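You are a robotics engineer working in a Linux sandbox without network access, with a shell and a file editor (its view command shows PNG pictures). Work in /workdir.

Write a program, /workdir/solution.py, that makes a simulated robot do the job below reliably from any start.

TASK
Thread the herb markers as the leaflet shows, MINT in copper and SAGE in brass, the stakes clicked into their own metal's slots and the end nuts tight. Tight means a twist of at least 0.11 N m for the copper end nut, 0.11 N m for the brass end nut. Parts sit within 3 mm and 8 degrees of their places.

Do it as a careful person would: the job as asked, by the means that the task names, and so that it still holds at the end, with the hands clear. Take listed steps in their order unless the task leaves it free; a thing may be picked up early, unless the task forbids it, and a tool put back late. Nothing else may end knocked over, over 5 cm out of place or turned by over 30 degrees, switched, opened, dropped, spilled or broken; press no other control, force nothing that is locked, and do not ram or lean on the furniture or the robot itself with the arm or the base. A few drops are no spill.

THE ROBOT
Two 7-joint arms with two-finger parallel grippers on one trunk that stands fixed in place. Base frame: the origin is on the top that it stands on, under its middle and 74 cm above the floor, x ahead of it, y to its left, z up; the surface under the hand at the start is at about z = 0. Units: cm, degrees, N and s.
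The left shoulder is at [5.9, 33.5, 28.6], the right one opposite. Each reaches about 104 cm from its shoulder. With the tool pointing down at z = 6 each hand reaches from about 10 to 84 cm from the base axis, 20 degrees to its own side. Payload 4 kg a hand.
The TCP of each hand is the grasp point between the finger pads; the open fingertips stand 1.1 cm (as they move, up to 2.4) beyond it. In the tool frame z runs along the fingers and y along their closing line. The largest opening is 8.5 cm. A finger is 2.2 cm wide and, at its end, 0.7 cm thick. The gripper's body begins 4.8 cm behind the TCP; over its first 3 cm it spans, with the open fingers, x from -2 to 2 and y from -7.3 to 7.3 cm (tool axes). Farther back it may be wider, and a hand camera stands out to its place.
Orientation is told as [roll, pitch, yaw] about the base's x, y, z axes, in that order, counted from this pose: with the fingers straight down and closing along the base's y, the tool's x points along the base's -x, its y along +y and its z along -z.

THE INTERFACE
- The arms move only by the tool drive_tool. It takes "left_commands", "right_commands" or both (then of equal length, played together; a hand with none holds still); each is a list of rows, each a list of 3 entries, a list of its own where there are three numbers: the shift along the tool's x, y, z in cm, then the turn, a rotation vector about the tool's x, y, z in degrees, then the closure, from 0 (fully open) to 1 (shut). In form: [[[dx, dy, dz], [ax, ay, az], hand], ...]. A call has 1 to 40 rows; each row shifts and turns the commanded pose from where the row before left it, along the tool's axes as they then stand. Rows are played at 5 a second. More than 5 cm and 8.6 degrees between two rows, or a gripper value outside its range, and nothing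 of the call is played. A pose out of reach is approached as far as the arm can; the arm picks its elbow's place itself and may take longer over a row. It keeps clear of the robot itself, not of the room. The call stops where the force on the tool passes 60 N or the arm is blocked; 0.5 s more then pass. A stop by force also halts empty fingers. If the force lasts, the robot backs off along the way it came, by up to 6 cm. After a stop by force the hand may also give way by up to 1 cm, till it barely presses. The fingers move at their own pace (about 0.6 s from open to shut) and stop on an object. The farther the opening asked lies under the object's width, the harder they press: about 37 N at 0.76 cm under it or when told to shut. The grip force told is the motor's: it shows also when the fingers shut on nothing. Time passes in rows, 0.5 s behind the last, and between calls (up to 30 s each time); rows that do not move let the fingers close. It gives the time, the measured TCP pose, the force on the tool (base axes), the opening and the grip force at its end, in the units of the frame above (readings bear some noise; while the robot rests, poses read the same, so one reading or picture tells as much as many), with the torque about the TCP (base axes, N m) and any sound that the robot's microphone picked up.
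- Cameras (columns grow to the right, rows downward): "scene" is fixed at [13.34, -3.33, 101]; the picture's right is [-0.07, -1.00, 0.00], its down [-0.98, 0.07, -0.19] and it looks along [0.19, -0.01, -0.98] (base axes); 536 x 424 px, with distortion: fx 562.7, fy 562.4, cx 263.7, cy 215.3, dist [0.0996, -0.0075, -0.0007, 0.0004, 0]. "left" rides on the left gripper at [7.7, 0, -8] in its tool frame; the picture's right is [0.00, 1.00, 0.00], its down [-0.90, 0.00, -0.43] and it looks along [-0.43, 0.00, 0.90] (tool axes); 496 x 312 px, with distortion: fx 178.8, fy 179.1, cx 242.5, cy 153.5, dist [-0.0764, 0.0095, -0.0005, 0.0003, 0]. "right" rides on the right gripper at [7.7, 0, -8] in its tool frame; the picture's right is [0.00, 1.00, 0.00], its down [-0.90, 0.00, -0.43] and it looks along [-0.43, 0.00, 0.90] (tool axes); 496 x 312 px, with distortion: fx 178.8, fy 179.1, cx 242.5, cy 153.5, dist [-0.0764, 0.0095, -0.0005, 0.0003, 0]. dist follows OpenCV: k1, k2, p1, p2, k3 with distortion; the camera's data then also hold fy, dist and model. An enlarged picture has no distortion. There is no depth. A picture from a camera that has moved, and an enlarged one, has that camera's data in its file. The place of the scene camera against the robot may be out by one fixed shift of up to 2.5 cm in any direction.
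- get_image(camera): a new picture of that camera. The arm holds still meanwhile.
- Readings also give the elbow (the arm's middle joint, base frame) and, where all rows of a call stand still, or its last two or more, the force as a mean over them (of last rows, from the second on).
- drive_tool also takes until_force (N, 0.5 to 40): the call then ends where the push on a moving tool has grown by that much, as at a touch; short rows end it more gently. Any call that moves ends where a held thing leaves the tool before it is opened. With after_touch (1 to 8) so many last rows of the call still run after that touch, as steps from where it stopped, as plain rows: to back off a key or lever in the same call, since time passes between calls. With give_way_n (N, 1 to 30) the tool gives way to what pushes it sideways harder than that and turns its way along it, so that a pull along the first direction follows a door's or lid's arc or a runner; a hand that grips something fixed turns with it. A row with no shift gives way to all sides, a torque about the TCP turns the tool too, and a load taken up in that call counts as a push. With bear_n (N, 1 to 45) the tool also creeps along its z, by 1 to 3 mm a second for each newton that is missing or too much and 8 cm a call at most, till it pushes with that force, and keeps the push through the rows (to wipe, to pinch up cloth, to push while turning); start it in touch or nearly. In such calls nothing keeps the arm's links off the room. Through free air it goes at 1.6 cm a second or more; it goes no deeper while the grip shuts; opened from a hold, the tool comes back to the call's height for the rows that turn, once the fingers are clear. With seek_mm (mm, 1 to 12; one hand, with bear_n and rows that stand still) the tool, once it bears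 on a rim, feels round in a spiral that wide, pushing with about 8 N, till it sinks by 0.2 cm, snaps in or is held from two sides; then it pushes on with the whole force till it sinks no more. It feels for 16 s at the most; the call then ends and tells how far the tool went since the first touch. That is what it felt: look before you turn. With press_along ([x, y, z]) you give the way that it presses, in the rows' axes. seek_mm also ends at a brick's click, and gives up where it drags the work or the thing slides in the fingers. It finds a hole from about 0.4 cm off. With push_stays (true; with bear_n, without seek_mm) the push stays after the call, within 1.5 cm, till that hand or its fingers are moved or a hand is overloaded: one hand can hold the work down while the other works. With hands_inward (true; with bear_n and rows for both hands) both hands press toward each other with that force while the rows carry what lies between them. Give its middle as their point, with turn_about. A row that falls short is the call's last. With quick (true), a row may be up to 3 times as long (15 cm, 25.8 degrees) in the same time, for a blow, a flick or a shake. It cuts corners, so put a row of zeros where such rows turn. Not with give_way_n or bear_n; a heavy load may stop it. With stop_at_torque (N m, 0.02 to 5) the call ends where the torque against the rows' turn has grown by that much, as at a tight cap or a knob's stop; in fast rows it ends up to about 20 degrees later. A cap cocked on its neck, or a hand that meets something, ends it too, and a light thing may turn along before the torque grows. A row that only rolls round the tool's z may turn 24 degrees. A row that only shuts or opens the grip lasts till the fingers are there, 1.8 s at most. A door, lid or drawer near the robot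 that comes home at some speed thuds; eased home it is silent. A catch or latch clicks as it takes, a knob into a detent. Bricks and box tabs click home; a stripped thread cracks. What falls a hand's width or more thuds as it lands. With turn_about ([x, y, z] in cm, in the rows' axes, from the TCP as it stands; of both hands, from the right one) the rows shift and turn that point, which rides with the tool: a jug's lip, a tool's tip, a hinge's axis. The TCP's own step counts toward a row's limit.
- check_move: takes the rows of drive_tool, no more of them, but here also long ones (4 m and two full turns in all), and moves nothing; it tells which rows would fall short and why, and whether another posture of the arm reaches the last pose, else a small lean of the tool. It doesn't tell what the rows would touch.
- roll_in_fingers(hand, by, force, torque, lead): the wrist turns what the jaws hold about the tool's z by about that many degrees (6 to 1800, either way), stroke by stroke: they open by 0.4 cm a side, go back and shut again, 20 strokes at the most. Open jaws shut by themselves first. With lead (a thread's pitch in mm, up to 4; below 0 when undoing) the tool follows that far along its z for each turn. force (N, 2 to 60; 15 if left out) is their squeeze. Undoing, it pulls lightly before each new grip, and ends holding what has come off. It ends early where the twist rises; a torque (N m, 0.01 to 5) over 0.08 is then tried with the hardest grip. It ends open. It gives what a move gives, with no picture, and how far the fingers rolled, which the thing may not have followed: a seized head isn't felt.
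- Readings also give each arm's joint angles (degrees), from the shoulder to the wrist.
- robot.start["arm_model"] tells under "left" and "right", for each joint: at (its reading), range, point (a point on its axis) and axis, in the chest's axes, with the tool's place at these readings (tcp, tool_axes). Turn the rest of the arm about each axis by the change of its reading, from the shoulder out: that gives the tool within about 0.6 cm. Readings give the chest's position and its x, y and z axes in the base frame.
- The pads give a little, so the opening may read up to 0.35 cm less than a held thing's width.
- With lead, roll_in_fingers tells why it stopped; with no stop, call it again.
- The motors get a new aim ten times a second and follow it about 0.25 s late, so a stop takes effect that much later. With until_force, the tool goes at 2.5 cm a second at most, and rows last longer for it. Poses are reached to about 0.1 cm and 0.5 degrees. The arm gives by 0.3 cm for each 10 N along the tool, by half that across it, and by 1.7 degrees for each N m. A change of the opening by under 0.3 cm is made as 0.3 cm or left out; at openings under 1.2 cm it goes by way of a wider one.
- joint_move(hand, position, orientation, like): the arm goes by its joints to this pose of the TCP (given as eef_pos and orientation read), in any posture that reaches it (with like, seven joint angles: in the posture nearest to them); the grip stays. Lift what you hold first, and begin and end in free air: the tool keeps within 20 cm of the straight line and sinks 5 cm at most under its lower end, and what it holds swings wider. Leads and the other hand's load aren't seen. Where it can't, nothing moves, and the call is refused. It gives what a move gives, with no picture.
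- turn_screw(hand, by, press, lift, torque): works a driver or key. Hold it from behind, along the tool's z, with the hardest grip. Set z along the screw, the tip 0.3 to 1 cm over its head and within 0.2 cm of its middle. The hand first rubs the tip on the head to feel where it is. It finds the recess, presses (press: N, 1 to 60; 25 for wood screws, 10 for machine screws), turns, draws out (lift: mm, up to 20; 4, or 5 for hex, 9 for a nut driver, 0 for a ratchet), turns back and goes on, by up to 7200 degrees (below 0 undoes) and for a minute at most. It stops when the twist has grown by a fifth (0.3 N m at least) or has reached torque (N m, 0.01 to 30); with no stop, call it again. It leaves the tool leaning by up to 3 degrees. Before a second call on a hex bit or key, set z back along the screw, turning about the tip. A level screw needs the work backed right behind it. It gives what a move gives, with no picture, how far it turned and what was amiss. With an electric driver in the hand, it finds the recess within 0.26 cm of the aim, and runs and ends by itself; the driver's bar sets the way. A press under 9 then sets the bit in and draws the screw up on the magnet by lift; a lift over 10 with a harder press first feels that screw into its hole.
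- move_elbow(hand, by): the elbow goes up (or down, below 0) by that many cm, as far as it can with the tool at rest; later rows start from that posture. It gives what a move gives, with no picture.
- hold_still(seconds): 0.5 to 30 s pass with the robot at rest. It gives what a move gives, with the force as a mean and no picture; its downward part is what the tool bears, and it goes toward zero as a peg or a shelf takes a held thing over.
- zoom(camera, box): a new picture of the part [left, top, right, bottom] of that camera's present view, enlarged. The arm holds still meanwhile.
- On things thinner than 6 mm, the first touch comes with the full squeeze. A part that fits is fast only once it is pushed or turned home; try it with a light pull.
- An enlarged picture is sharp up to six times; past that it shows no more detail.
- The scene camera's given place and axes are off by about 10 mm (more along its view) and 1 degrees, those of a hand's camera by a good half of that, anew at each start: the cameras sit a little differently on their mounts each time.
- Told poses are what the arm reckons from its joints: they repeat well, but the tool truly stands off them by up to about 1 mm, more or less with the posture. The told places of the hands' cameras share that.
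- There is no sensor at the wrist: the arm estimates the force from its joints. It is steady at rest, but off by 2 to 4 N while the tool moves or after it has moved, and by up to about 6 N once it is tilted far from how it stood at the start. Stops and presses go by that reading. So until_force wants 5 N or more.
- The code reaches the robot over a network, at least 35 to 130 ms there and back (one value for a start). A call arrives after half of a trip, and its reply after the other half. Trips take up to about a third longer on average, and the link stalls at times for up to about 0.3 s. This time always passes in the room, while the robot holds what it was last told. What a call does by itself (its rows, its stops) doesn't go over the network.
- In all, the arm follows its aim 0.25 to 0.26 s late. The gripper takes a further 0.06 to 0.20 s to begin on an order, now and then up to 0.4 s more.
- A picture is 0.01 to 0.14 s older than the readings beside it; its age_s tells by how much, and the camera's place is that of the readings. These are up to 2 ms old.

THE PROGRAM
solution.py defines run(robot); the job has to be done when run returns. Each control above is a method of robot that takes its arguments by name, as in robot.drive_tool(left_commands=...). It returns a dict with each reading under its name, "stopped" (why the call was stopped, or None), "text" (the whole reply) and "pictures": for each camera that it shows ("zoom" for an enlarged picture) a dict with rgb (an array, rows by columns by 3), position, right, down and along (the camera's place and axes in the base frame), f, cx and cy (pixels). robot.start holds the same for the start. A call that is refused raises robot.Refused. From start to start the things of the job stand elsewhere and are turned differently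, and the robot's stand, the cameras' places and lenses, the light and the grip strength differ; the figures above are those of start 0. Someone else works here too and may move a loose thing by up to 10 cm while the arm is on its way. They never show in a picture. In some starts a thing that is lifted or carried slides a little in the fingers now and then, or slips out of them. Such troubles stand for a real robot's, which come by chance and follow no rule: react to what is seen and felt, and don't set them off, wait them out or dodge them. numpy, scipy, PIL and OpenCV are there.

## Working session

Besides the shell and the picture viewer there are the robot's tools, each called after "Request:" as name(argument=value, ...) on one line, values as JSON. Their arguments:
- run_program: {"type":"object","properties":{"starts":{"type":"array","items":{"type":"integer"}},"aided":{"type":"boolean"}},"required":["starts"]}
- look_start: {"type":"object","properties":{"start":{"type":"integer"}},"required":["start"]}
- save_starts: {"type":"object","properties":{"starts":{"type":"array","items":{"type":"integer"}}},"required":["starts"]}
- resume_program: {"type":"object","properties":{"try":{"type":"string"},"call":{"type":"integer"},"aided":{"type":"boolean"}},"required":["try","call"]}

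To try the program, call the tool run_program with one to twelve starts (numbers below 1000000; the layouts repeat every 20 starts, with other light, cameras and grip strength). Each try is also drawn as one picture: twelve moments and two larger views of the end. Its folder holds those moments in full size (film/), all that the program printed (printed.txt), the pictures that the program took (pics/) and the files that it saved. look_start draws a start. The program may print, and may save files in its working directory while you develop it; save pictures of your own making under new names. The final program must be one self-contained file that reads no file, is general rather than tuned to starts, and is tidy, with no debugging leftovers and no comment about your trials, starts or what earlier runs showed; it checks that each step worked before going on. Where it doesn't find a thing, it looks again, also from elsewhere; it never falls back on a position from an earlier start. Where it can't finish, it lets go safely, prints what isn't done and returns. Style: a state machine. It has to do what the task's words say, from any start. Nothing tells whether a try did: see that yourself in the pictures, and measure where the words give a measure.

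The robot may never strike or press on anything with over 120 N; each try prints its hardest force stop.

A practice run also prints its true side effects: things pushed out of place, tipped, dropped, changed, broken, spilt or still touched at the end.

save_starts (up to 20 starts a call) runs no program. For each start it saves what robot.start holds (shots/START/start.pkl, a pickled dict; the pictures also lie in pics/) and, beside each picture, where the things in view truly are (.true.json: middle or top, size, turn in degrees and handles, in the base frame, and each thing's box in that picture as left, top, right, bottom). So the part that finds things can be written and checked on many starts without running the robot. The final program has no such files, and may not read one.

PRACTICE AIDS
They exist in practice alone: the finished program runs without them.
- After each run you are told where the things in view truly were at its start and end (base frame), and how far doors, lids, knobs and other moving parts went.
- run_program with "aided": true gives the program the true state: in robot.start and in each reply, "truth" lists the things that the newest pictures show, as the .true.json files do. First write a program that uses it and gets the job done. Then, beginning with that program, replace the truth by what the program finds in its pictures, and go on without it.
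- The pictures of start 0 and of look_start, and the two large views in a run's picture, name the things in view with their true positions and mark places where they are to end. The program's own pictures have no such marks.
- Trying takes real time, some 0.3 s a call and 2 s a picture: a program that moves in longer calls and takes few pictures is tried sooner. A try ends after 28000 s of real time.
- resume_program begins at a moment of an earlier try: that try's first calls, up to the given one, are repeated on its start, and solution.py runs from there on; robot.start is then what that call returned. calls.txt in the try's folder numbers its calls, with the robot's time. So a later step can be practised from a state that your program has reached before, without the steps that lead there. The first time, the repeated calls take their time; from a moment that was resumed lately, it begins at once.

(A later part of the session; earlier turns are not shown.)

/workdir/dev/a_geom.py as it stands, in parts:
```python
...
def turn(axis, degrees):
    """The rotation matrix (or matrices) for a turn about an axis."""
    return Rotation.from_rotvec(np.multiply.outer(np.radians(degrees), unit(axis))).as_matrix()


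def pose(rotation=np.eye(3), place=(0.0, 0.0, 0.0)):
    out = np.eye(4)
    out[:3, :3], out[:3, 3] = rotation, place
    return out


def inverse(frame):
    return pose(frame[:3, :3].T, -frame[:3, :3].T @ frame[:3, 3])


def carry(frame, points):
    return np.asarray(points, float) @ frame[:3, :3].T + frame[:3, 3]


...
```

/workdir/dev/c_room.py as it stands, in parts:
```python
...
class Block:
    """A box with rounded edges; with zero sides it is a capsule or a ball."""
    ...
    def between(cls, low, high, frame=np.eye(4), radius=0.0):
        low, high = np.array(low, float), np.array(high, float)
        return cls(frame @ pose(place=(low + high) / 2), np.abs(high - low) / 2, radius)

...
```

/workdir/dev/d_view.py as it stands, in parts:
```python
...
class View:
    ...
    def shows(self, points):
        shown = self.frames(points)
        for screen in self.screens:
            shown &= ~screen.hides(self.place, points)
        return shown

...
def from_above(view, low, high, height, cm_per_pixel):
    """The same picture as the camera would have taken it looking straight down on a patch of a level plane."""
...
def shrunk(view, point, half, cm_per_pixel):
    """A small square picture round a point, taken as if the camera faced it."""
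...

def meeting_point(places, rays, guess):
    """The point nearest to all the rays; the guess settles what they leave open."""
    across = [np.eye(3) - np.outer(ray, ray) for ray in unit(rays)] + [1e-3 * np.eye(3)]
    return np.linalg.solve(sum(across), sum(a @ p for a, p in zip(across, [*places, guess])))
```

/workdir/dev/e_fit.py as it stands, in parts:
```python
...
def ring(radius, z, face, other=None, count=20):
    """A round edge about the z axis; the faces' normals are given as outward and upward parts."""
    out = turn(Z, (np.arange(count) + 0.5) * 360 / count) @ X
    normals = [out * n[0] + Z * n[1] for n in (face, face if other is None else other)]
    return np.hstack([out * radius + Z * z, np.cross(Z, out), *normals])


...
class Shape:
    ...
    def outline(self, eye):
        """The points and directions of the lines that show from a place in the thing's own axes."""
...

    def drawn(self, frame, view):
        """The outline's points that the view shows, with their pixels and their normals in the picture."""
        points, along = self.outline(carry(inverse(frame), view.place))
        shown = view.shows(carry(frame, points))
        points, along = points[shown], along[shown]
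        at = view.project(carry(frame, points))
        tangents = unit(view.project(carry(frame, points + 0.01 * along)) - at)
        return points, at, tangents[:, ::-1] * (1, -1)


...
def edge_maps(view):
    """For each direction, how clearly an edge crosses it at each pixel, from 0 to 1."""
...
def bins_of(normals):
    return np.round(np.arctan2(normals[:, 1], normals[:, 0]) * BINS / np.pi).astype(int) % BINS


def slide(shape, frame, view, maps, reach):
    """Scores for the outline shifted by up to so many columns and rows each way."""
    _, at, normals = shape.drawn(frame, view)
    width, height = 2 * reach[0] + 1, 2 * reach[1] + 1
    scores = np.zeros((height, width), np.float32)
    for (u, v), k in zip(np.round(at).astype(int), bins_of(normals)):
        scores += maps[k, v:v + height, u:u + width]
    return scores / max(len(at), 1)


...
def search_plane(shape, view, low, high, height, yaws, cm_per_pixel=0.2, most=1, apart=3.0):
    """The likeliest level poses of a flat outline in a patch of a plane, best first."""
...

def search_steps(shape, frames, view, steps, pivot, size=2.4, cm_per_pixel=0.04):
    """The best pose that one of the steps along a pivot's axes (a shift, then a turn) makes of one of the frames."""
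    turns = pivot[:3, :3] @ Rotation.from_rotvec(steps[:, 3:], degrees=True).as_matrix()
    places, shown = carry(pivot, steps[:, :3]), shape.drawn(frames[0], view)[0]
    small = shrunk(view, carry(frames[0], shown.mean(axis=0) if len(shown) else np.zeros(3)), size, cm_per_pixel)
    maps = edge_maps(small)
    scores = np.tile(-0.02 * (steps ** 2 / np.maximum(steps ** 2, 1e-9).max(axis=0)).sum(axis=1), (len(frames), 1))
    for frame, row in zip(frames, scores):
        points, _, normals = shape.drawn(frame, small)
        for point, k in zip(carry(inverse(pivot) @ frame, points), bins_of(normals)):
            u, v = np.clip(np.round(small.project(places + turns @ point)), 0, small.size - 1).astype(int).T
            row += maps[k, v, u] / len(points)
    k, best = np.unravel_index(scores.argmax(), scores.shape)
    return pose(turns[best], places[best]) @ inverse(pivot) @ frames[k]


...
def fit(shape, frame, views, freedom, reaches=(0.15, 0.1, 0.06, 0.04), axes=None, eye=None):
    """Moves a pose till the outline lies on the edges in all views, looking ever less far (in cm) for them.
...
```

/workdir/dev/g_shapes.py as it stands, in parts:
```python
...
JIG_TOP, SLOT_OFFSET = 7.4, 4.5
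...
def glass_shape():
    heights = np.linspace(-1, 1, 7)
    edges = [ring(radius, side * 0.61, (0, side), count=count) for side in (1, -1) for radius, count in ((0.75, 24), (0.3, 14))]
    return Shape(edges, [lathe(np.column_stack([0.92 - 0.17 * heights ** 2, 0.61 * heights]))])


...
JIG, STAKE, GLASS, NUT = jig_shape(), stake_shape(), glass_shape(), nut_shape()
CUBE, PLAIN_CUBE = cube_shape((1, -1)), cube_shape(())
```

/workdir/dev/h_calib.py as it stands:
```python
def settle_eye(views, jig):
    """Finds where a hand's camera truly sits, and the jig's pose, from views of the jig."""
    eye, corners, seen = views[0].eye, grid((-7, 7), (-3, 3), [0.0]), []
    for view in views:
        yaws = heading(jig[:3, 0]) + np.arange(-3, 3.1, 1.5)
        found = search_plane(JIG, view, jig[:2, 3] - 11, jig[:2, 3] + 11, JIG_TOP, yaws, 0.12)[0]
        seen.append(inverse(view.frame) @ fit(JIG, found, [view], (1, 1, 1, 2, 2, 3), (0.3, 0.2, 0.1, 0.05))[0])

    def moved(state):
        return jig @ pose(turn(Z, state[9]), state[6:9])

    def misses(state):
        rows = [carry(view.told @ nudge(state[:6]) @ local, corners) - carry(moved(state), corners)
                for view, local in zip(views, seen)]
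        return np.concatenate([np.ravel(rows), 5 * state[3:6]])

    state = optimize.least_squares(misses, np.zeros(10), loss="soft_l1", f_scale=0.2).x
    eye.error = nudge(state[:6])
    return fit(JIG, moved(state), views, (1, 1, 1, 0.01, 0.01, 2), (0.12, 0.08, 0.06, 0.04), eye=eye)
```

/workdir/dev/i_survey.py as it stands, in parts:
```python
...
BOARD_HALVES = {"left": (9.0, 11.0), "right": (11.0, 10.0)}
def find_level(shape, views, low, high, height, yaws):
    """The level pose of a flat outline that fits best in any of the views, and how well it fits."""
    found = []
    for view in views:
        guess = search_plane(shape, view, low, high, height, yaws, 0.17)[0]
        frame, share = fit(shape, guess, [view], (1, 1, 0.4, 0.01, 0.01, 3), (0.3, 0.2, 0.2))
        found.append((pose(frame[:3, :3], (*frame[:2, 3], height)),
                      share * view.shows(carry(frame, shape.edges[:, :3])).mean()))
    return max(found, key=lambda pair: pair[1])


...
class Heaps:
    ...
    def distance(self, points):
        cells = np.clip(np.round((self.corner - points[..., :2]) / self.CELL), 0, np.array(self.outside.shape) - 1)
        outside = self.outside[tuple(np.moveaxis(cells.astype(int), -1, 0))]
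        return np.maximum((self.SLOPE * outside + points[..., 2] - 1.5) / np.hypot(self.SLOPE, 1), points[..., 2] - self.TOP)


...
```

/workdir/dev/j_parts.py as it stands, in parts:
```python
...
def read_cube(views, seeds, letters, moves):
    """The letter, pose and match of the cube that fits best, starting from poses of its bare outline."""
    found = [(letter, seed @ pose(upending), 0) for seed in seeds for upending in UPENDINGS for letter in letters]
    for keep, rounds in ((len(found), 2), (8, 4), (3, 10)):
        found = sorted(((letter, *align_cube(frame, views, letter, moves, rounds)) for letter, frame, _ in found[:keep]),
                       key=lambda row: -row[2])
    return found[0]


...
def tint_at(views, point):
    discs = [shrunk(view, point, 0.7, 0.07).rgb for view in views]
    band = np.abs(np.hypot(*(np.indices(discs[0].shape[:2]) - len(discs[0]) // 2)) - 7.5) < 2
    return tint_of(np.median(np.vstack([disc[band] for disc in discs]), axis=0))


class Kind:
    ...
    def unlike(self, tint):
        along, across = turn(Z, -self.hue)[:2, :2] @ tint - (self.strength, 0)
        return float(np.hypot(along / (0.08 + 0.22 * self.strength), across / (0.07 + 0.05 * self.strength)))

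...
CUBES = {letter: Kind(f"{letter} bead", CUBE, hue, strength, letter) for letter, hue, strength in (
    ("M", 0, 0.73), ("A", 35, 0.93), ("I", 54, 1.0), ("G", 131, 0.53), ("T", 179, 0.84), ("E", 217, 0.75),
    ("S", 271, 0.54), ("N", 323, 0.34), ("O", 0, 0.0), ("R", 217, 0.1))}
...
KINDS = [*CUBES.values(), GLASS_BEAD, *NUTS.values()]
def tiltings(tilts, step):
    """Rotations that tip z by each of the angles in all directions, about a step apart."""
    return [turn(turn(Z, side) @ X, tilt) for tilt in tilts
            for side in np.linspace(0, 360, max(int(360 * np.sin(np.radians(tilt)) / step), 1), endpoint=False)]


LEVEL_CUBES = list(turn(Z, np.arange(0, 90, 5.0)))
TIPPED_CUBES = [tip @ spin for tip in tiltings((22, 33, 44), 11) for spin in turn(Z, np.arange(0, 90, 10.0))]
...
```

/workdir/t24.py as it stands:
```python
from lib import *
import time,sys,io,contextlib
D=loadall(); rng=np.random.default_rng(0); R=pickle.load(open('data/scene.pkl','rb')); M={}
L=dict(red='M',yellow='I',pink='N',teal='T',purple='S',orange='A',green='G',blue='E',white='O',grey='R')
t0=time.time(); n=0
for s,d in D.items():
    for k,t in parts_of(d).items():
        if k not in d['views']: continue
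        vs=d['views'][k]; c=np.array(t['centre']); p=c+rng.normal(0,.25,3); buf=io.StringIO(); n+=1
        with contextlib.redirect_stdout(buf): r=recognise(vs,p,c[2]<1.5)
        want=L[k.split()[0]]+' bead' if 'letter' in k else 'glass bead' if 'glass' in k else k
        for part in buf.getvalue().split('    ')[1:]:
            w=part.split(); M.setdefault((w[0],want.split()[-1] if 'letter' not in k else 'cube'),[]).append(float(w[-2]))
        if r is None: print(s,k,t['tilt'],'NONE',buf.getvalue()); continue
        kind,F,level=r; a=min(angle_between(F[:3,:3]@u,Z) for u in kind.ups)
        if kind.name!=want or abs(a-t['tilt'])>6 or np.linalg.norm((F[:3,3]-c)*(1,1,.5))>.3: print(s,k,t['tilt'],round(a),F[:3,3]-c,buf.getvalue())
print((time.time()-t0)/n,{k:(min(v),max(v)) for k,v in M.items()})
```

```bash
cd /workdir; python3 - <<'EOF'
p='/workdir/dev/g_shapes.py'; s=open(p).read()
s=s.replace("""    edges = [ring(radius, side * 0.61, (0, side), count=count) for side in (1, -1) for radius, count in ((0.75, 24), (0.3, 14))]
""","""    edges = [edge for side in (1, -1) for edge in (ring(0.75, side * 0.61, (0, side), (0.87, 0.5 * side), 24),
                                                   ring(0.3, side * 0.61, (0, side), count=14))]
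""")
open(p,'w').write(s)
p='/workdir/dev/e_fit.py'; s=open(p).read()
a=s.index("def slide("); b=s.index("def search_steps")
s=s[:a]+'''def search_plane(shape, views, low, high, height, rotations, cm_per_pixel, most=1, apart=3.0):
    """The likeliest poses of a thing whose origin lies in a patch of a level plane, best first."""
    scores = 0
    for view in views:
        above = from_above(view, low, high, height, cm_per_pixel)
        (columns, rows), (u0, v0) = above.size, above.size // 2
        maps = np.pad(edge_maps(above), ((0, 0), (v0, v0), (u0, u0)))
        layers = np.zeros((len(rotations), rows, columns), np.float32)
        for rotation, layer in zip(rotations, layers):
            _, at, normals = shape.drawn(pose(rotation, above.plane[v0, u0]), above, whole=True)
            for (u, v), k in zip(np.clip(np.round(at), 0, (2 * u0, 2 * v0)).astype(int), bins_of(normals)):
                layer += maps[k, v:v + rows, u:u + columns] / len(at)
        scores = scores + layers
    found = []
    for _ in range(most):
        k, v, u = np.unravel_index(scores.argmax(), scores.shape)
        found.append(pose(rotations[k], above.plane[v, u]))
        near = np.linalg.norm(above.plane - above.plane[v, u], axis=-1) < apart
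        for rotation, layer in zip(rotations, scores):
            if np.trace(rotation.T @ rotations[k]) > 2.96:
                layer[near] = -1
    return found


'''+s[b:]
s=s.replace('''    def drawn(self, frame, view):
        """The outline's points that the view shows, with their pixels and their normals in the picture."""
        points, along = self.outline(carry(inverse(frame), view.place))
        shown = view.shows(carry(frame, points))
''','''    def drawn(self, frame, view):
        """The outline's points that the view shows, with their pixels and their normals in the picture."""
        points, along = self.outline(carry(inverse(frame), view.place))
        shown = view.shows(carry(frame, points))
''').replace(", above, whole=True)",", above)").replace("zip(np.clip(np.round(at), 0, (2 * u0, 2 * v0)).astype(int),","zip(np.round(at).astype(int),")
open(p,'w').write(s)
p='/workdir/dev/h_calib.py'; s=open(p).read()
s=s.replace("search_plane(JIG, view, jig[:2, 3] - 11, jig[:2, 3] + 11, JIG_TOP, yaws, 0.12)","search_plane(JIG, [view], jig[:2, 3] - 11, jig[:2, 3] + 11, JIG_TOP, turn(Z, yaws), 0.12)")
open(p,'w').write(s)
p='/workdir/dev/i_survey.py'; s=open(p).read()
s=s.replace("search_plane(shape, view, low, high, height, yaws, 0.17)","search_plane(shape, [view], low, high, height, turn(Z, yaws), 0.17)")
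open(p,'w').write(s)
p='/workdir/dev/d_view.py'; s=open(p).read()
a=s.index("\n\ndef meeting_point"); s=s[:a]
open(p,'w').write(s)
p='/workdir/dev/j_parts.py'; s=open(p).read()
s=s.replace("key=lambda row: -row[2])\n    return found[0]","key=lambda row: -row[2] - 0.01 * row[1][2, 2])\n    return found[0]")
a=s.index("LEVEL_CUBES =")
s=s[:a]+'''LEVEL_CUBES = list(turn(Z, np.arange(0, 90, 4.5)))
TIPPED_CUBES = [tip @ spin for tip in tiltings((22, 33, 44), 11) for spin in turn(Z, np.arange(0, 90, 10.0))]
LYING_ROUNDS, TIPPED_ROUNDS = tiltings([90], 10), tiltings((25, 35, 45, 60), 10)
FREE_MOVES = np.diag([0.03, 0.03, 0.05, 2, 2, 2])
LEVEL_MOVES = FREE_MOVES[[0, 1, 2, 5]]
CUBE_MATCH, ROUND_MATCH = 0.78, 0.42


def recognise(views, point, tint, floors):
    """The kind and pose of the part near a point and whether it lies level, or None if there is no such thing.

    Floors are the heights of what it may lie on; where there are several, it may lean from one on to another.
    """
    kinds = sorted(KINDS, key=lambda kind: kind.unlike(tint))[:3]
    small = [shrunk(view, point, 3.0, 0.04) for view in views]

    def seeds(shape, rotations, rise, level, most):
        return [seed for floor in (floors if level else floors[:1]) for seed in search_plane(
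            shape, views, point[:2] - 2.8, point[:2] + 2.8, floor + rise, rotations, 0.06, most, 0.2)]

    def cube(level):
        starts = seeds(PLAIN_CUBE, LEVEL_CUBES, 0.85, True, 3) if level else seeds(PLAIN_CUBE, TIPPED_CUBES, 1.2, False, 6)
        letter, frame, match = read_cube(small, starts, [kind.letter for kind in kinds if kind.letter],
                                         LEVEL_MOVES if level else FREE_MOVES)
        return match - CUBE_MATCH - 0.03 * (not level), CUBES[letter], frame, level

    def round_part(level):
        kind, lean = next(kind for kind in kinds if not kind.letter), 0.01 if level else 8
        starts = (seeds(kind.shape, [np.eye(3)], kind.half, True, 2) + seeds(kind.shape, LYING_ROUNDS, kind.radius, True, 2)
                  if level else seeds(kind.shape, TIPPED_ROUNDS, kind.half + 0.35, False, 4))
        frame, match = max((fit(kind.shape, seed, views, (0.3, 0.3, 0.15, lean, lean, 8), (0.1, 0.07, 0.05, 0.04), np.eye(3))
                            for seed in starts), key=lambda pair: pair[1])
        kind = min((other for other in KINDS if other.shape is kind.shape),
                   key=lambda other: other.unlike(tint_at(views, frame[:3, 3])))
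        return match - ROUND_MATCH - 0.1 * (not level), kind, frame, level

    for reader in [cube] + [round_part] * any(not kind.letter for kind in kinds):
        found = reader(True)
        if len(floors) > 1 or found[0] < 0.05:
            found = max(found, reader(False), key=lambda row: row[0])
        print('   ', reader.__name__, found[1].name, round(found[0], 2), found[3], end='')
        if found[0] > 0 and found[1].unlike(tint_at(views, found[2][:3, 3])) < 3.5:
            return found[1:]
    return None
'''
open(p,'w').write(s)
p='/workdir/t24.py'; s=open(p).read()
s=s.replace("r=recognise(vs,p,c[2]<1.5)","r=recognise(vs,p,tint_at(d['views']['survey'][int(c[1]<0):][:1],c+rng.normal(0,.1,3)),floors(s,p))")
s=s.replace("t0=time.time(); n=0","""t0=time.time(); n=0
def floors(s,p):
    dd=min(Block.between((-a,-b,-9),(a,b,9),R[s]['B'][h]).distance(p) for h,(a,b) in BOARD_HALVES.items())
    return [0] if dd>1.7 else [.8] if dd<-.6 else [0,.8]""")
open(p,'w').write(s)
EOF
python3 t24.py
```

```text
1.0709243218104045 {('cube', 'bead'): (-0.41, -0.13), ('round_part', 'bead'): (0.07, 0.31), ('cube', 'cube'): (0.06, 0.19), ('cube', 'nut'): (-0.45, -0.17), ('round_part', 'nut'): (0.13, 0.39)}
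```

```bash
cd /workdir; ls; ls dev; wc -l dev/*.py; cat build.sh
```

```text
__pycache__
build.sh
data
dev
lib.py
mock.py
montage.py
pics
runs
shots
solution.py
start0
t1.py
t10.py
t11.py
t12.py
t13.py
t14.py
t15.py
t16.py
t17.py
t18.py
t19.py
t2.py
t20.py
t21.py
t22.py
t23.py
t24.py
t3.py
t4.py
t5.py
t6.py
t7.py
t8.py
t9.py
v
a_geom.py
b_arm.py
c_room.py
d_view.py
e_fit.py
f_rig.py
g_shapes.py
h_calib.py
i_survey.py
j_parts.py
x0.py
x1.py
x2.py
x3.py
x4.py
x5.py
x_dev.py
x_resume.py
   84 dev/a_geom.py
   59 dev/b_arm.py
  104 dev/c_room.py
   98 dev/d_view.py
  189 dev/e_fit.py
  212 dev/f_rig.py
   59 dev/g_shapes.py
   21 dev/h_calib.py
   93 dev/i_survey.py
  186 dev/j_parts.py
   34 dev/x0.py
   41 dev/x1.py
   48 dev/x2.py
   52 dev/x3.py
   40 dev/x4.py
    6 dev/x5.py
   40 dev/x_dev.py
    2 dev/x_resume.py
 1368 total
#!/bin/bash
cd /workdir; cat dev/[a-w]_*.py $(for x in "$@"; do echo dev/$x.py; done) > solution.py; python3 -m py_compile solution.py && wc solution.py
```

```bash
cd /workdir; cat dev/a_geom.py dev/b_arm.py dev/c_room.py dev/d_view.py
```

```text
"""Threads the herb markers: MINT on the copper stake, SAGE on the brass one.

Lengths are in cm, angles in degrees and forces in N. Poses are 4 x 4 matrices.
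"""
import itertools

import cv2
import numpy as np
from scipy import ndimage, optimize
from scipy.spatial.transform import Rotation

X, Y, Z = np.eye(3)
HANDS = ("left", "right")


# ---------------------------------------------------------------- geometry

def unit(v):
    v = np.asarray(v, float)
    return v / np.maximum(np.linalg.norm(v, axis=-1, keepdims=True), 1e-12)


def turn(axis, degrees):
    """The rotation matrix (or matrices) for a turn about an axis."""
    return Rotation.from_rotvec(np.multiply.outer(np.radians(degrees), unit(axis))).as_matrix()


def pose(rotation=np.eye(3), place=(0.0, 0.0, 0.0)):
    out = np.eye(4)
    out[:3, :3], out[:3, 3] = rotation, place
    return out


def inverse(frame):
    return pose(frame[:3, :3].T, -frame[:3, :3].T @ frame[:3, 3])


def carry(frame, points):
    return np.asarray(points, float) @ frame[:3, :3].T + frame[:3, 3]


def shifted(frame, by):
    return pose(frame[:3, :3], frame[:3, 3] + by)


def nudge(step):
    """The pose for a small step: a shift, then a rotation vector in radians."""
    return pose(Rotation.from_rotvec(step[3:]).as_matrix(), step[:3])


def angle_between(a, b):
    return float(np.degrees(np.arccos(np.clip(unit(a) @ unit(b), -1, 1))))


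def turn_between(a, b):
    return float(np.degrees(Rotation.from_matrix(a[:3, :3].T @ b[:3, :3]).magnitude()))


def heading(v):
    return float(np.degrees(np.arctan2(v[1], v[0])))


def wrap(degrees, period=360.0):
    return (degrees + period / 2) % period - period / 2


def swing(a, b):
    """The shortest rotation that takes direction a to direction b."""
    axis = np.cross(a, b)
    if np.linalg.norm(axis) < 1e-9:
        axis = np.cross(a, X if abs(unit(a)[0]) < 0.9 else Y)
    return turn(axis, angle_between(a, b))


def grid(*axes):
    return np.stack(np.meshgrid(*axes, indexing="ij"), -1).reshape(-1, len(axes))


DOWN = np.diag([-1.0, 1.0, -1.0])


def downward(yaw, lean=0.0):
    """A tool orientation with the fingers down; a lean above 0 raises the camera's side."""
    return turn(Z, yaw) @ DOWN @ turn(Y, lean)


# ---------------------------------------------------------------- the arms' kinematics

class Arm:
    """An arm as a chain of turns about z, y, z, y, z, y, z from its stretched-up posture."""

    def __init__(self, model, chest):
        points, axes = carry(chest, model["point"]), unit(model["axis"]) @ chest[:3, :3].T
        points = np.vstack([points, carry(chest, model["tcp"])])
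        for i, reading in enumerate(model["at"]):
            undo = turn(axes[i], -reading)
            points[i + 1:] = (points[i + 1:] - points[i]) @ undo.T + points[i]
            axes[i + 1:] = axes[i + 1:] @ undo.T
        self.signs = np.sign(axes.sum(axis=1))
        self.limits = np.array(model["range"], float)
        self.shoulder = np.array([points[0, 0], points[0, 1], points[1, 2]])
        self.links = np.diff(points[[1, 3, 5, 7], 2])
        self.offsets = np.diff(points[[0, 2, 4], 1])
        self.side = np.sign(self.shoulder[1])

    def forward(self, joints):
        """Elbows, wrists and tool poses for rows of joint angles."""
        a = np.atleast_2d(joints) * self.signs
        base = turn(Z, a[:, 0])
        upper = base @ turn(Y, a[:, 1]) @ turn(Z, a[:, 2])
        lower = upper @ turn(Y, a[:, 3])
        hand = lower @ turn(Z, a[:, 4]) @ turn(Y, a[:, 5]) @ turn(Z, a[:, 6] + 180)
        elbows = self.shoulder + self.offsets[0] * base[:, :, 1] + self.links[0] * upper[:, :, 2]
        wrists = elbows + self.offsets[1] * upper[:, :, 1] + self.links[1] * lower[:, :, 2]
        tools = np.tile(np.eye(4), (len(a), 1, 1))
        tools[:, :3, :3], tools[:, :3, 3] = hand, wrists + self.links[2] * hand[:, :, 2]
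        return elbows, wrists, tools

    def postures(self, tool, swivels):
        """Joint angles for a tool pose, one row for each outward swivel of the elbow."""
        first, second, last = self.links
        swivels = -self.side * np.radians(swivels)[:, None]
        wrist = reach = np.tile(tool[:3, 3] - last * tool[:3, 2] - self.shoulder, (len(swivels), 1))
        for _ in range(2):
            far, line = np.linalg.norm(reach, axis=1, keepdims=True), unit(reach)
            along = np.clip((far ** 2 + first ** 2 - second ** 2) / (2 * far * first), -1, 1)
            up = unit(Z - line * line[:, 2:])
            out = np.cos(swivels) * up + np.sin(swivels) * np.cross(line, up)
            upper_z, hinge = along * line + np.sqrt(1 - along ** 2) * out, np.cross(out, line)
            reach = wrist - self.offsets[0] * unit(np.cross(Z, upper_z)) - self.offsets[1] * hinge
        bend = np.degrees(np.arccos(np.clip((far ** 2 - first ** 2 - second ** 2) / (2 * first * second), -1, 1)))
        upper = np.stack([np.cross(hinge, upper_z), hinge, upper_z], axis=-1)
        hand = (upper @ turn(Y, bend[:, 0])).transpose(0, 2, 1) @ tool[:3, :3] @ turn(Z, 180)
        return np.hstack([self.zyz(upper), bend, self.zyz(hand)]) * self.signs

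    @staticmethod
    def zyz(m):
        return np.degrees(np.stack([np.arctan2(m[:, 1, 2], m[:, 0, 2]), np.arccos(np.clip(m[:, 2, 2], -1, 1)),
                                    np.arctan2(m[:, 2, 1], -m[:, 2, 0])], axis=-1))

    def slack(self, joints):
        """How many degrees each joint has to spare."""
        return np.minimum(joints - self.limits[:, 0], self.limits[:, 1] - joints)


# ---------------------------------------------------------------- room to move in

class Block:
    """A box with rounded edges; with zero sides it is a capsule or a ball."""

    def __init__(self, frame, half, radius=0.0):
        self.frame, self.half, self.radius = frame, np.array(half, float), radius

    @classmethod
    def between(cls, low, high, frame=np.eye(4), radius=0.0):
        low, high = np.array(low, float), np.array(high, float)
        return cls(frame @ pose(place=(low + high) / 2), np.abs(high - low) / 2, radius)

    @classmethod
    def capsule(cls, a, b, radius):
        a, b = np.array(a, float), np.array(b, float)
        return cls(pose(swing(Z, b - a), (a + b) / 2), (0, 0, np.linalg.norm(b - a) / 2), radius)

    def moved(self, frame):
        return Block(frame @ self.frame, self.half, self.radius)

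    def distance(self, points):
        over = np.abs((points - self.frame[:3, 3]) @ self.frame[:3, :3]) - self.half
        return np.linalg.norm(np.maximum(over, 0), axis=-1) + np.minimum(over.max(axis=-1), 0) - self.radius

    def hides(self, eye, points):
        """Which of the points lie behind or in this block as seen from the eye."""
        back, half = inverse(self.frame), self.half + self.radius
        start = carry(back, eye)
        rays = carry(back, points) - start
        rays[np.abs(rays) < 1e-9] = 1e-9
        a, b = (-half - start) / rays, (half - start) / rays
        enters, leaves = np.minimum(a, b).max(axis=-1), np.maximum(a, b).min(axis=-1)
        return (enters < leaves) & (enters < 1) & (leaves > 0)


OPEN = 8.5
PAD_HALF, PAD_THICK, PAD_LONG = 1.1, 0.75, 3.75
PALM = -4.8
CAMERA = np.array([7.7, 0.0, -8.0])


def fingertip(gap):
    """How far the fingertips stand beyond the TCP at an opening."""
    return 5.7 * np.sqrt(1 - (gap / 11.4 - 0.105) ** 2) - 3.28


def hand_balls(gap):
    """The hand as rows of x, y, z and radius in the tool frame."""
    tip, inner = fingertip(gap), gap / 2
    pad = grid(np.linspace(-PAD_HALF, PAD_HALF, 5), (inner, inner + PAD_THICK),
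               tip - np.array([0, 0.4, 0.9, 1.5, 2.2, 3.0]), [0.0])
    knuckle, elbow = np.array([0, inner + 1.1, tip - 4.3, 1.1]), np.array([0, 4.6 + 0.15 * gap, -6.5, 1.5])
    link = np.linspace(knuckle, elbow, 4)
    half = np.vstack([pad, link + (0.7, 0, 0, 0), link - (0.7, 0, 0, 0),
                      [(0, 1.2, -6.9, 2.1), (0, 3.4, -7.5, 2.1), (6.0, 2.4, -15.7, 2.8)]])
    body = [(8.4, 0, -9.9, 2.4), (5.5, 0, -11, 2.0), (-3.6, 0, -10.5, 2.2), (0, 0, -11.5, 4.1)]
    wrist = [(0, 0, z, 4.6) for z in (-16, -21, -26)]
    return np.vstack([half, half * (1, -1, 1, 1), body, wrist])


def hand_blocks(gap):
    """The hand and wrist as an obstacle for the other arm."""
    tip, outer = fingertip(gap), gap / 2 + PAD_THICK
    return [Block.between((-PAD_HALF, -outer, tip), (PAD_HALF, outer, tip - 3.5)),
            Block.between((-1, -outer - 1.5, tip - 4.2), (1, outer + 1.5, -5), radius=1.0),
            Block.between((-1, -6.3, -5.5), (1, 6.3, -9), radius=1.0),
            Block.between((0, -2.5, -10), (8.4, 2.5, -16), radius=2.5), Block.capsule((0, 0, -11), (0, 0, -31), 5)]


def hand_screens(gap):
    """Blocks that cover what the hand hides from its own camera."""
    tip, inner = fingertip(gap), gap / 2
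    blocks = [Block.between((-2.1, -7.5, -10), (2.1, 7.5, PALM + 0.1))]
    for side in (1, -1):
        blocks += [Block.between((-1.17, side * (inner + 0.04), tip + 0.07), (1.17, side * (inner + 0.9), tip - 3.8)),
                   Block.between((-2.0, side * (inner - 0.1), tip - 3.7), (2.0, side * (inner + 4.5), PALM))]
    return blocks


def clearance(balls, blocks):
    """The least distance from rows of balls (the last two axes) to any of the blocks."""
    gaps = [(block.distance(balls[..., :3]) - balls[..., 3]).min(axis=-1) for block in blocks]
    return np.min(gaps, axis=0) if gaps else np.full(balls.shape[:-2], 99.0)


def place_balls(frames, balls):
    frames = np.asarray(frames).reshape(-1, 4, 4)
    centres = balls[:, :3] @ frames[:, :3, :3].transpose(0, 2, 1) + frames[:, None, :3, 3]
    return np.concatenate([centres, np.broadcast_to(balls[:, 3:], centres.shape[:2] + (1,))], axis=-1)


def arm_balls(arm, joints):
    """The outer half of the upper arm, the forearm and the wrist, for rows of joint angles."""
    elbows, wrists, _ = arm.forward(joints)
    upper = np.linspace((arm.shoulder + elbows) / 2, elbows, 4, axis=1)
    centres = np.concatenate([upper, np.linspace(elbows, wrists, 7, axis=1)[:, 1:]], axis=1)
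    return np.concatenate([centres, np.full(centres.shape[:2] + (1,), 5.5)], axis=-1)


TABLE = Block.between((-60, -150, -20), (150, 150, 0))
TRUNK = [Block.capsule((-2, 0, 0), (-2, 0, 110), 4.0), Block.between((-10, -4.5, 0), (7, 4.5, 13))]


# ---------------------------------------------------------------- pictures

class Eye:
    """A hand's camera: where it truly sits against the place that the robot tells."""

    def __init__(self):
        self.error = np.eye(4)


class View:
    """A picture with its camera, and the blocks that hide parts of the room in it."""

    def __init__(self, picture, eye, tool=None, screens=()):
        self.rgb = np.asarray(picture["rgb"], np.float32)
        self.smooth = cv2.GaussianBlur(self.rgb, (0, 0), 0.8)
        self.size = np.array(self.rgb.shape[1::-1])
        self.told = pose(np.column_stack([picture[k] for k in ("right", "down", "along")]), picture["position"])
        self.focal = np.array([picture["f"], picture.get("fy", picture["f"])], float)
        self.centre = np.array([picture["cx"], picture["cy"]], float)
        self.lens = np.array(picture.get("dist", np.zeros(5)), float)
        self.eye, self.tool, self.screens = eye, tool, list(screens)

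    @property
    def frame(self):
        return self.told @ self.eye.error

    @property
    def place(self):
        return self.frame[:3, 3]

    def pixels(self, local):
        """Where points given in the camera's own axes fall in the picture."""
        flat = local[..., :2] / np.maximum(local[..., 2:], 1e-3)
        if self.lens.any():
            k1, k2, p1, p2, k3 = self.lens
            x, y = flat[..., 0], flat[..., 1]
            r2 = x * x + y * y
            flat = flat * (1 + r2 * (k1 + r2 * (k2 + r2 * k3)))[..., None] + np.stack(
                [2 * p1 * x * y + p2 * (r2 + 2 * x * x), p1 * (r2 + 2 * y * y) + 2 * p2 * x * y], axis=-1)
        return flat * self.focal + self.centre

    def project(self, points):
        return self.pixels(carry(inverse(self.frame), points))

    def scale(self, point):
        """Pixels to a cm at a point."""
        return self.focal[0] / max(carry(inverse(self.frame), point)[2], 1.0)

    def frames(self, points):
        at = self.project(points)
        return ((at >= 1) & (at <= self.size - 2)).all(axis=-1)

    def shows(self, points):
        shown = self.frames(points)
        for screen in self.screens:
            shown &= ~screen.hides(self.place, points)
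        return shown

    def colours(self, points, image=None):
        return sample(self.smooth if image is None else image, self.project(points))


def sample(image, at):
    """The image's values at an array of pixel places."""
    rows = np.clip(at, -1e4, 1e4).astype(np.float32).reshape(-1, at.shape[-2], 2)
    values = cv2.remap(image, rows, None, cv2.INTER_LINEAR, borderMode=cv2.BORDER_REPLICATE)
    return values.reshape(at.shape[:-1] + image.shape[2:])


def from_above(view, low, high, height, cm_per_pixel):
    """The same picture as the camera would have taken it looking straight down on a patch of a level plane."""
    xs, ys = np.arange(high[0], low[0], -cm_per_pixel), np.arange(high[1], low[1], -cm_per_pixel)
    plane = grid(xs, ys, [height]).reshape(len(xs), len(ys), 3)
    blur = 0.45 * cm_per_pixel * view.scale(plane.mean(axis=(0, 1)))
    source = cv2.GaussianBlur(view.rgb, (0, 0), blur) if blur > 0.5 else view.rgb
    x, y, z = view.place
    out = View({"rgb": view.colours(plane, source), "right": -Y, "down": -X, "along": -Z, "position": view.place,
                "f": (z - height) / cm_per_pixel, "cx": (high[1] - y) / cm_per_pixel,
                "cy": (high[0] - x) / cm_per_pixel}, Eye())
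    out.plane, out.seen = plane, view.shows(plane)
    return out


def shrunk(view, point, half, cm_per_pixel):
    """A small square picture round a point, taken as if the camera faced it."""
    count = int(half / cm_per_pixel)
    far = np.linalg.norm(point - view.place)
    axes = swing(view.frame[:3, 2], point - view.place) @ view.frame[:3, :3]
    steps = np.arange(-count, count + 1) * cm_per_pixel
    plane = (point + grid(steps, steps) @ axes[:, 1::-1].T).reshape(len(steps), len(steps), 3)
    blur = 0.45 * cm_per_pixel * view.scale(point)
    source = cv2.GaussianBlur(view.rgb, (0, 0), blur) if blur > 0.5 else view.rgb
    out = View({"rgb": view.colours(plane, source), "right": axes[:, 0], "down": axes[:, 1], "along": axes[:, 2],
                "position": view.place, "f": far / cm_per_pixel, "cx": count, "cy": count}, Eye(), view.tool, view.screens)
    out.seen = view.frames(plane)
    return out
```

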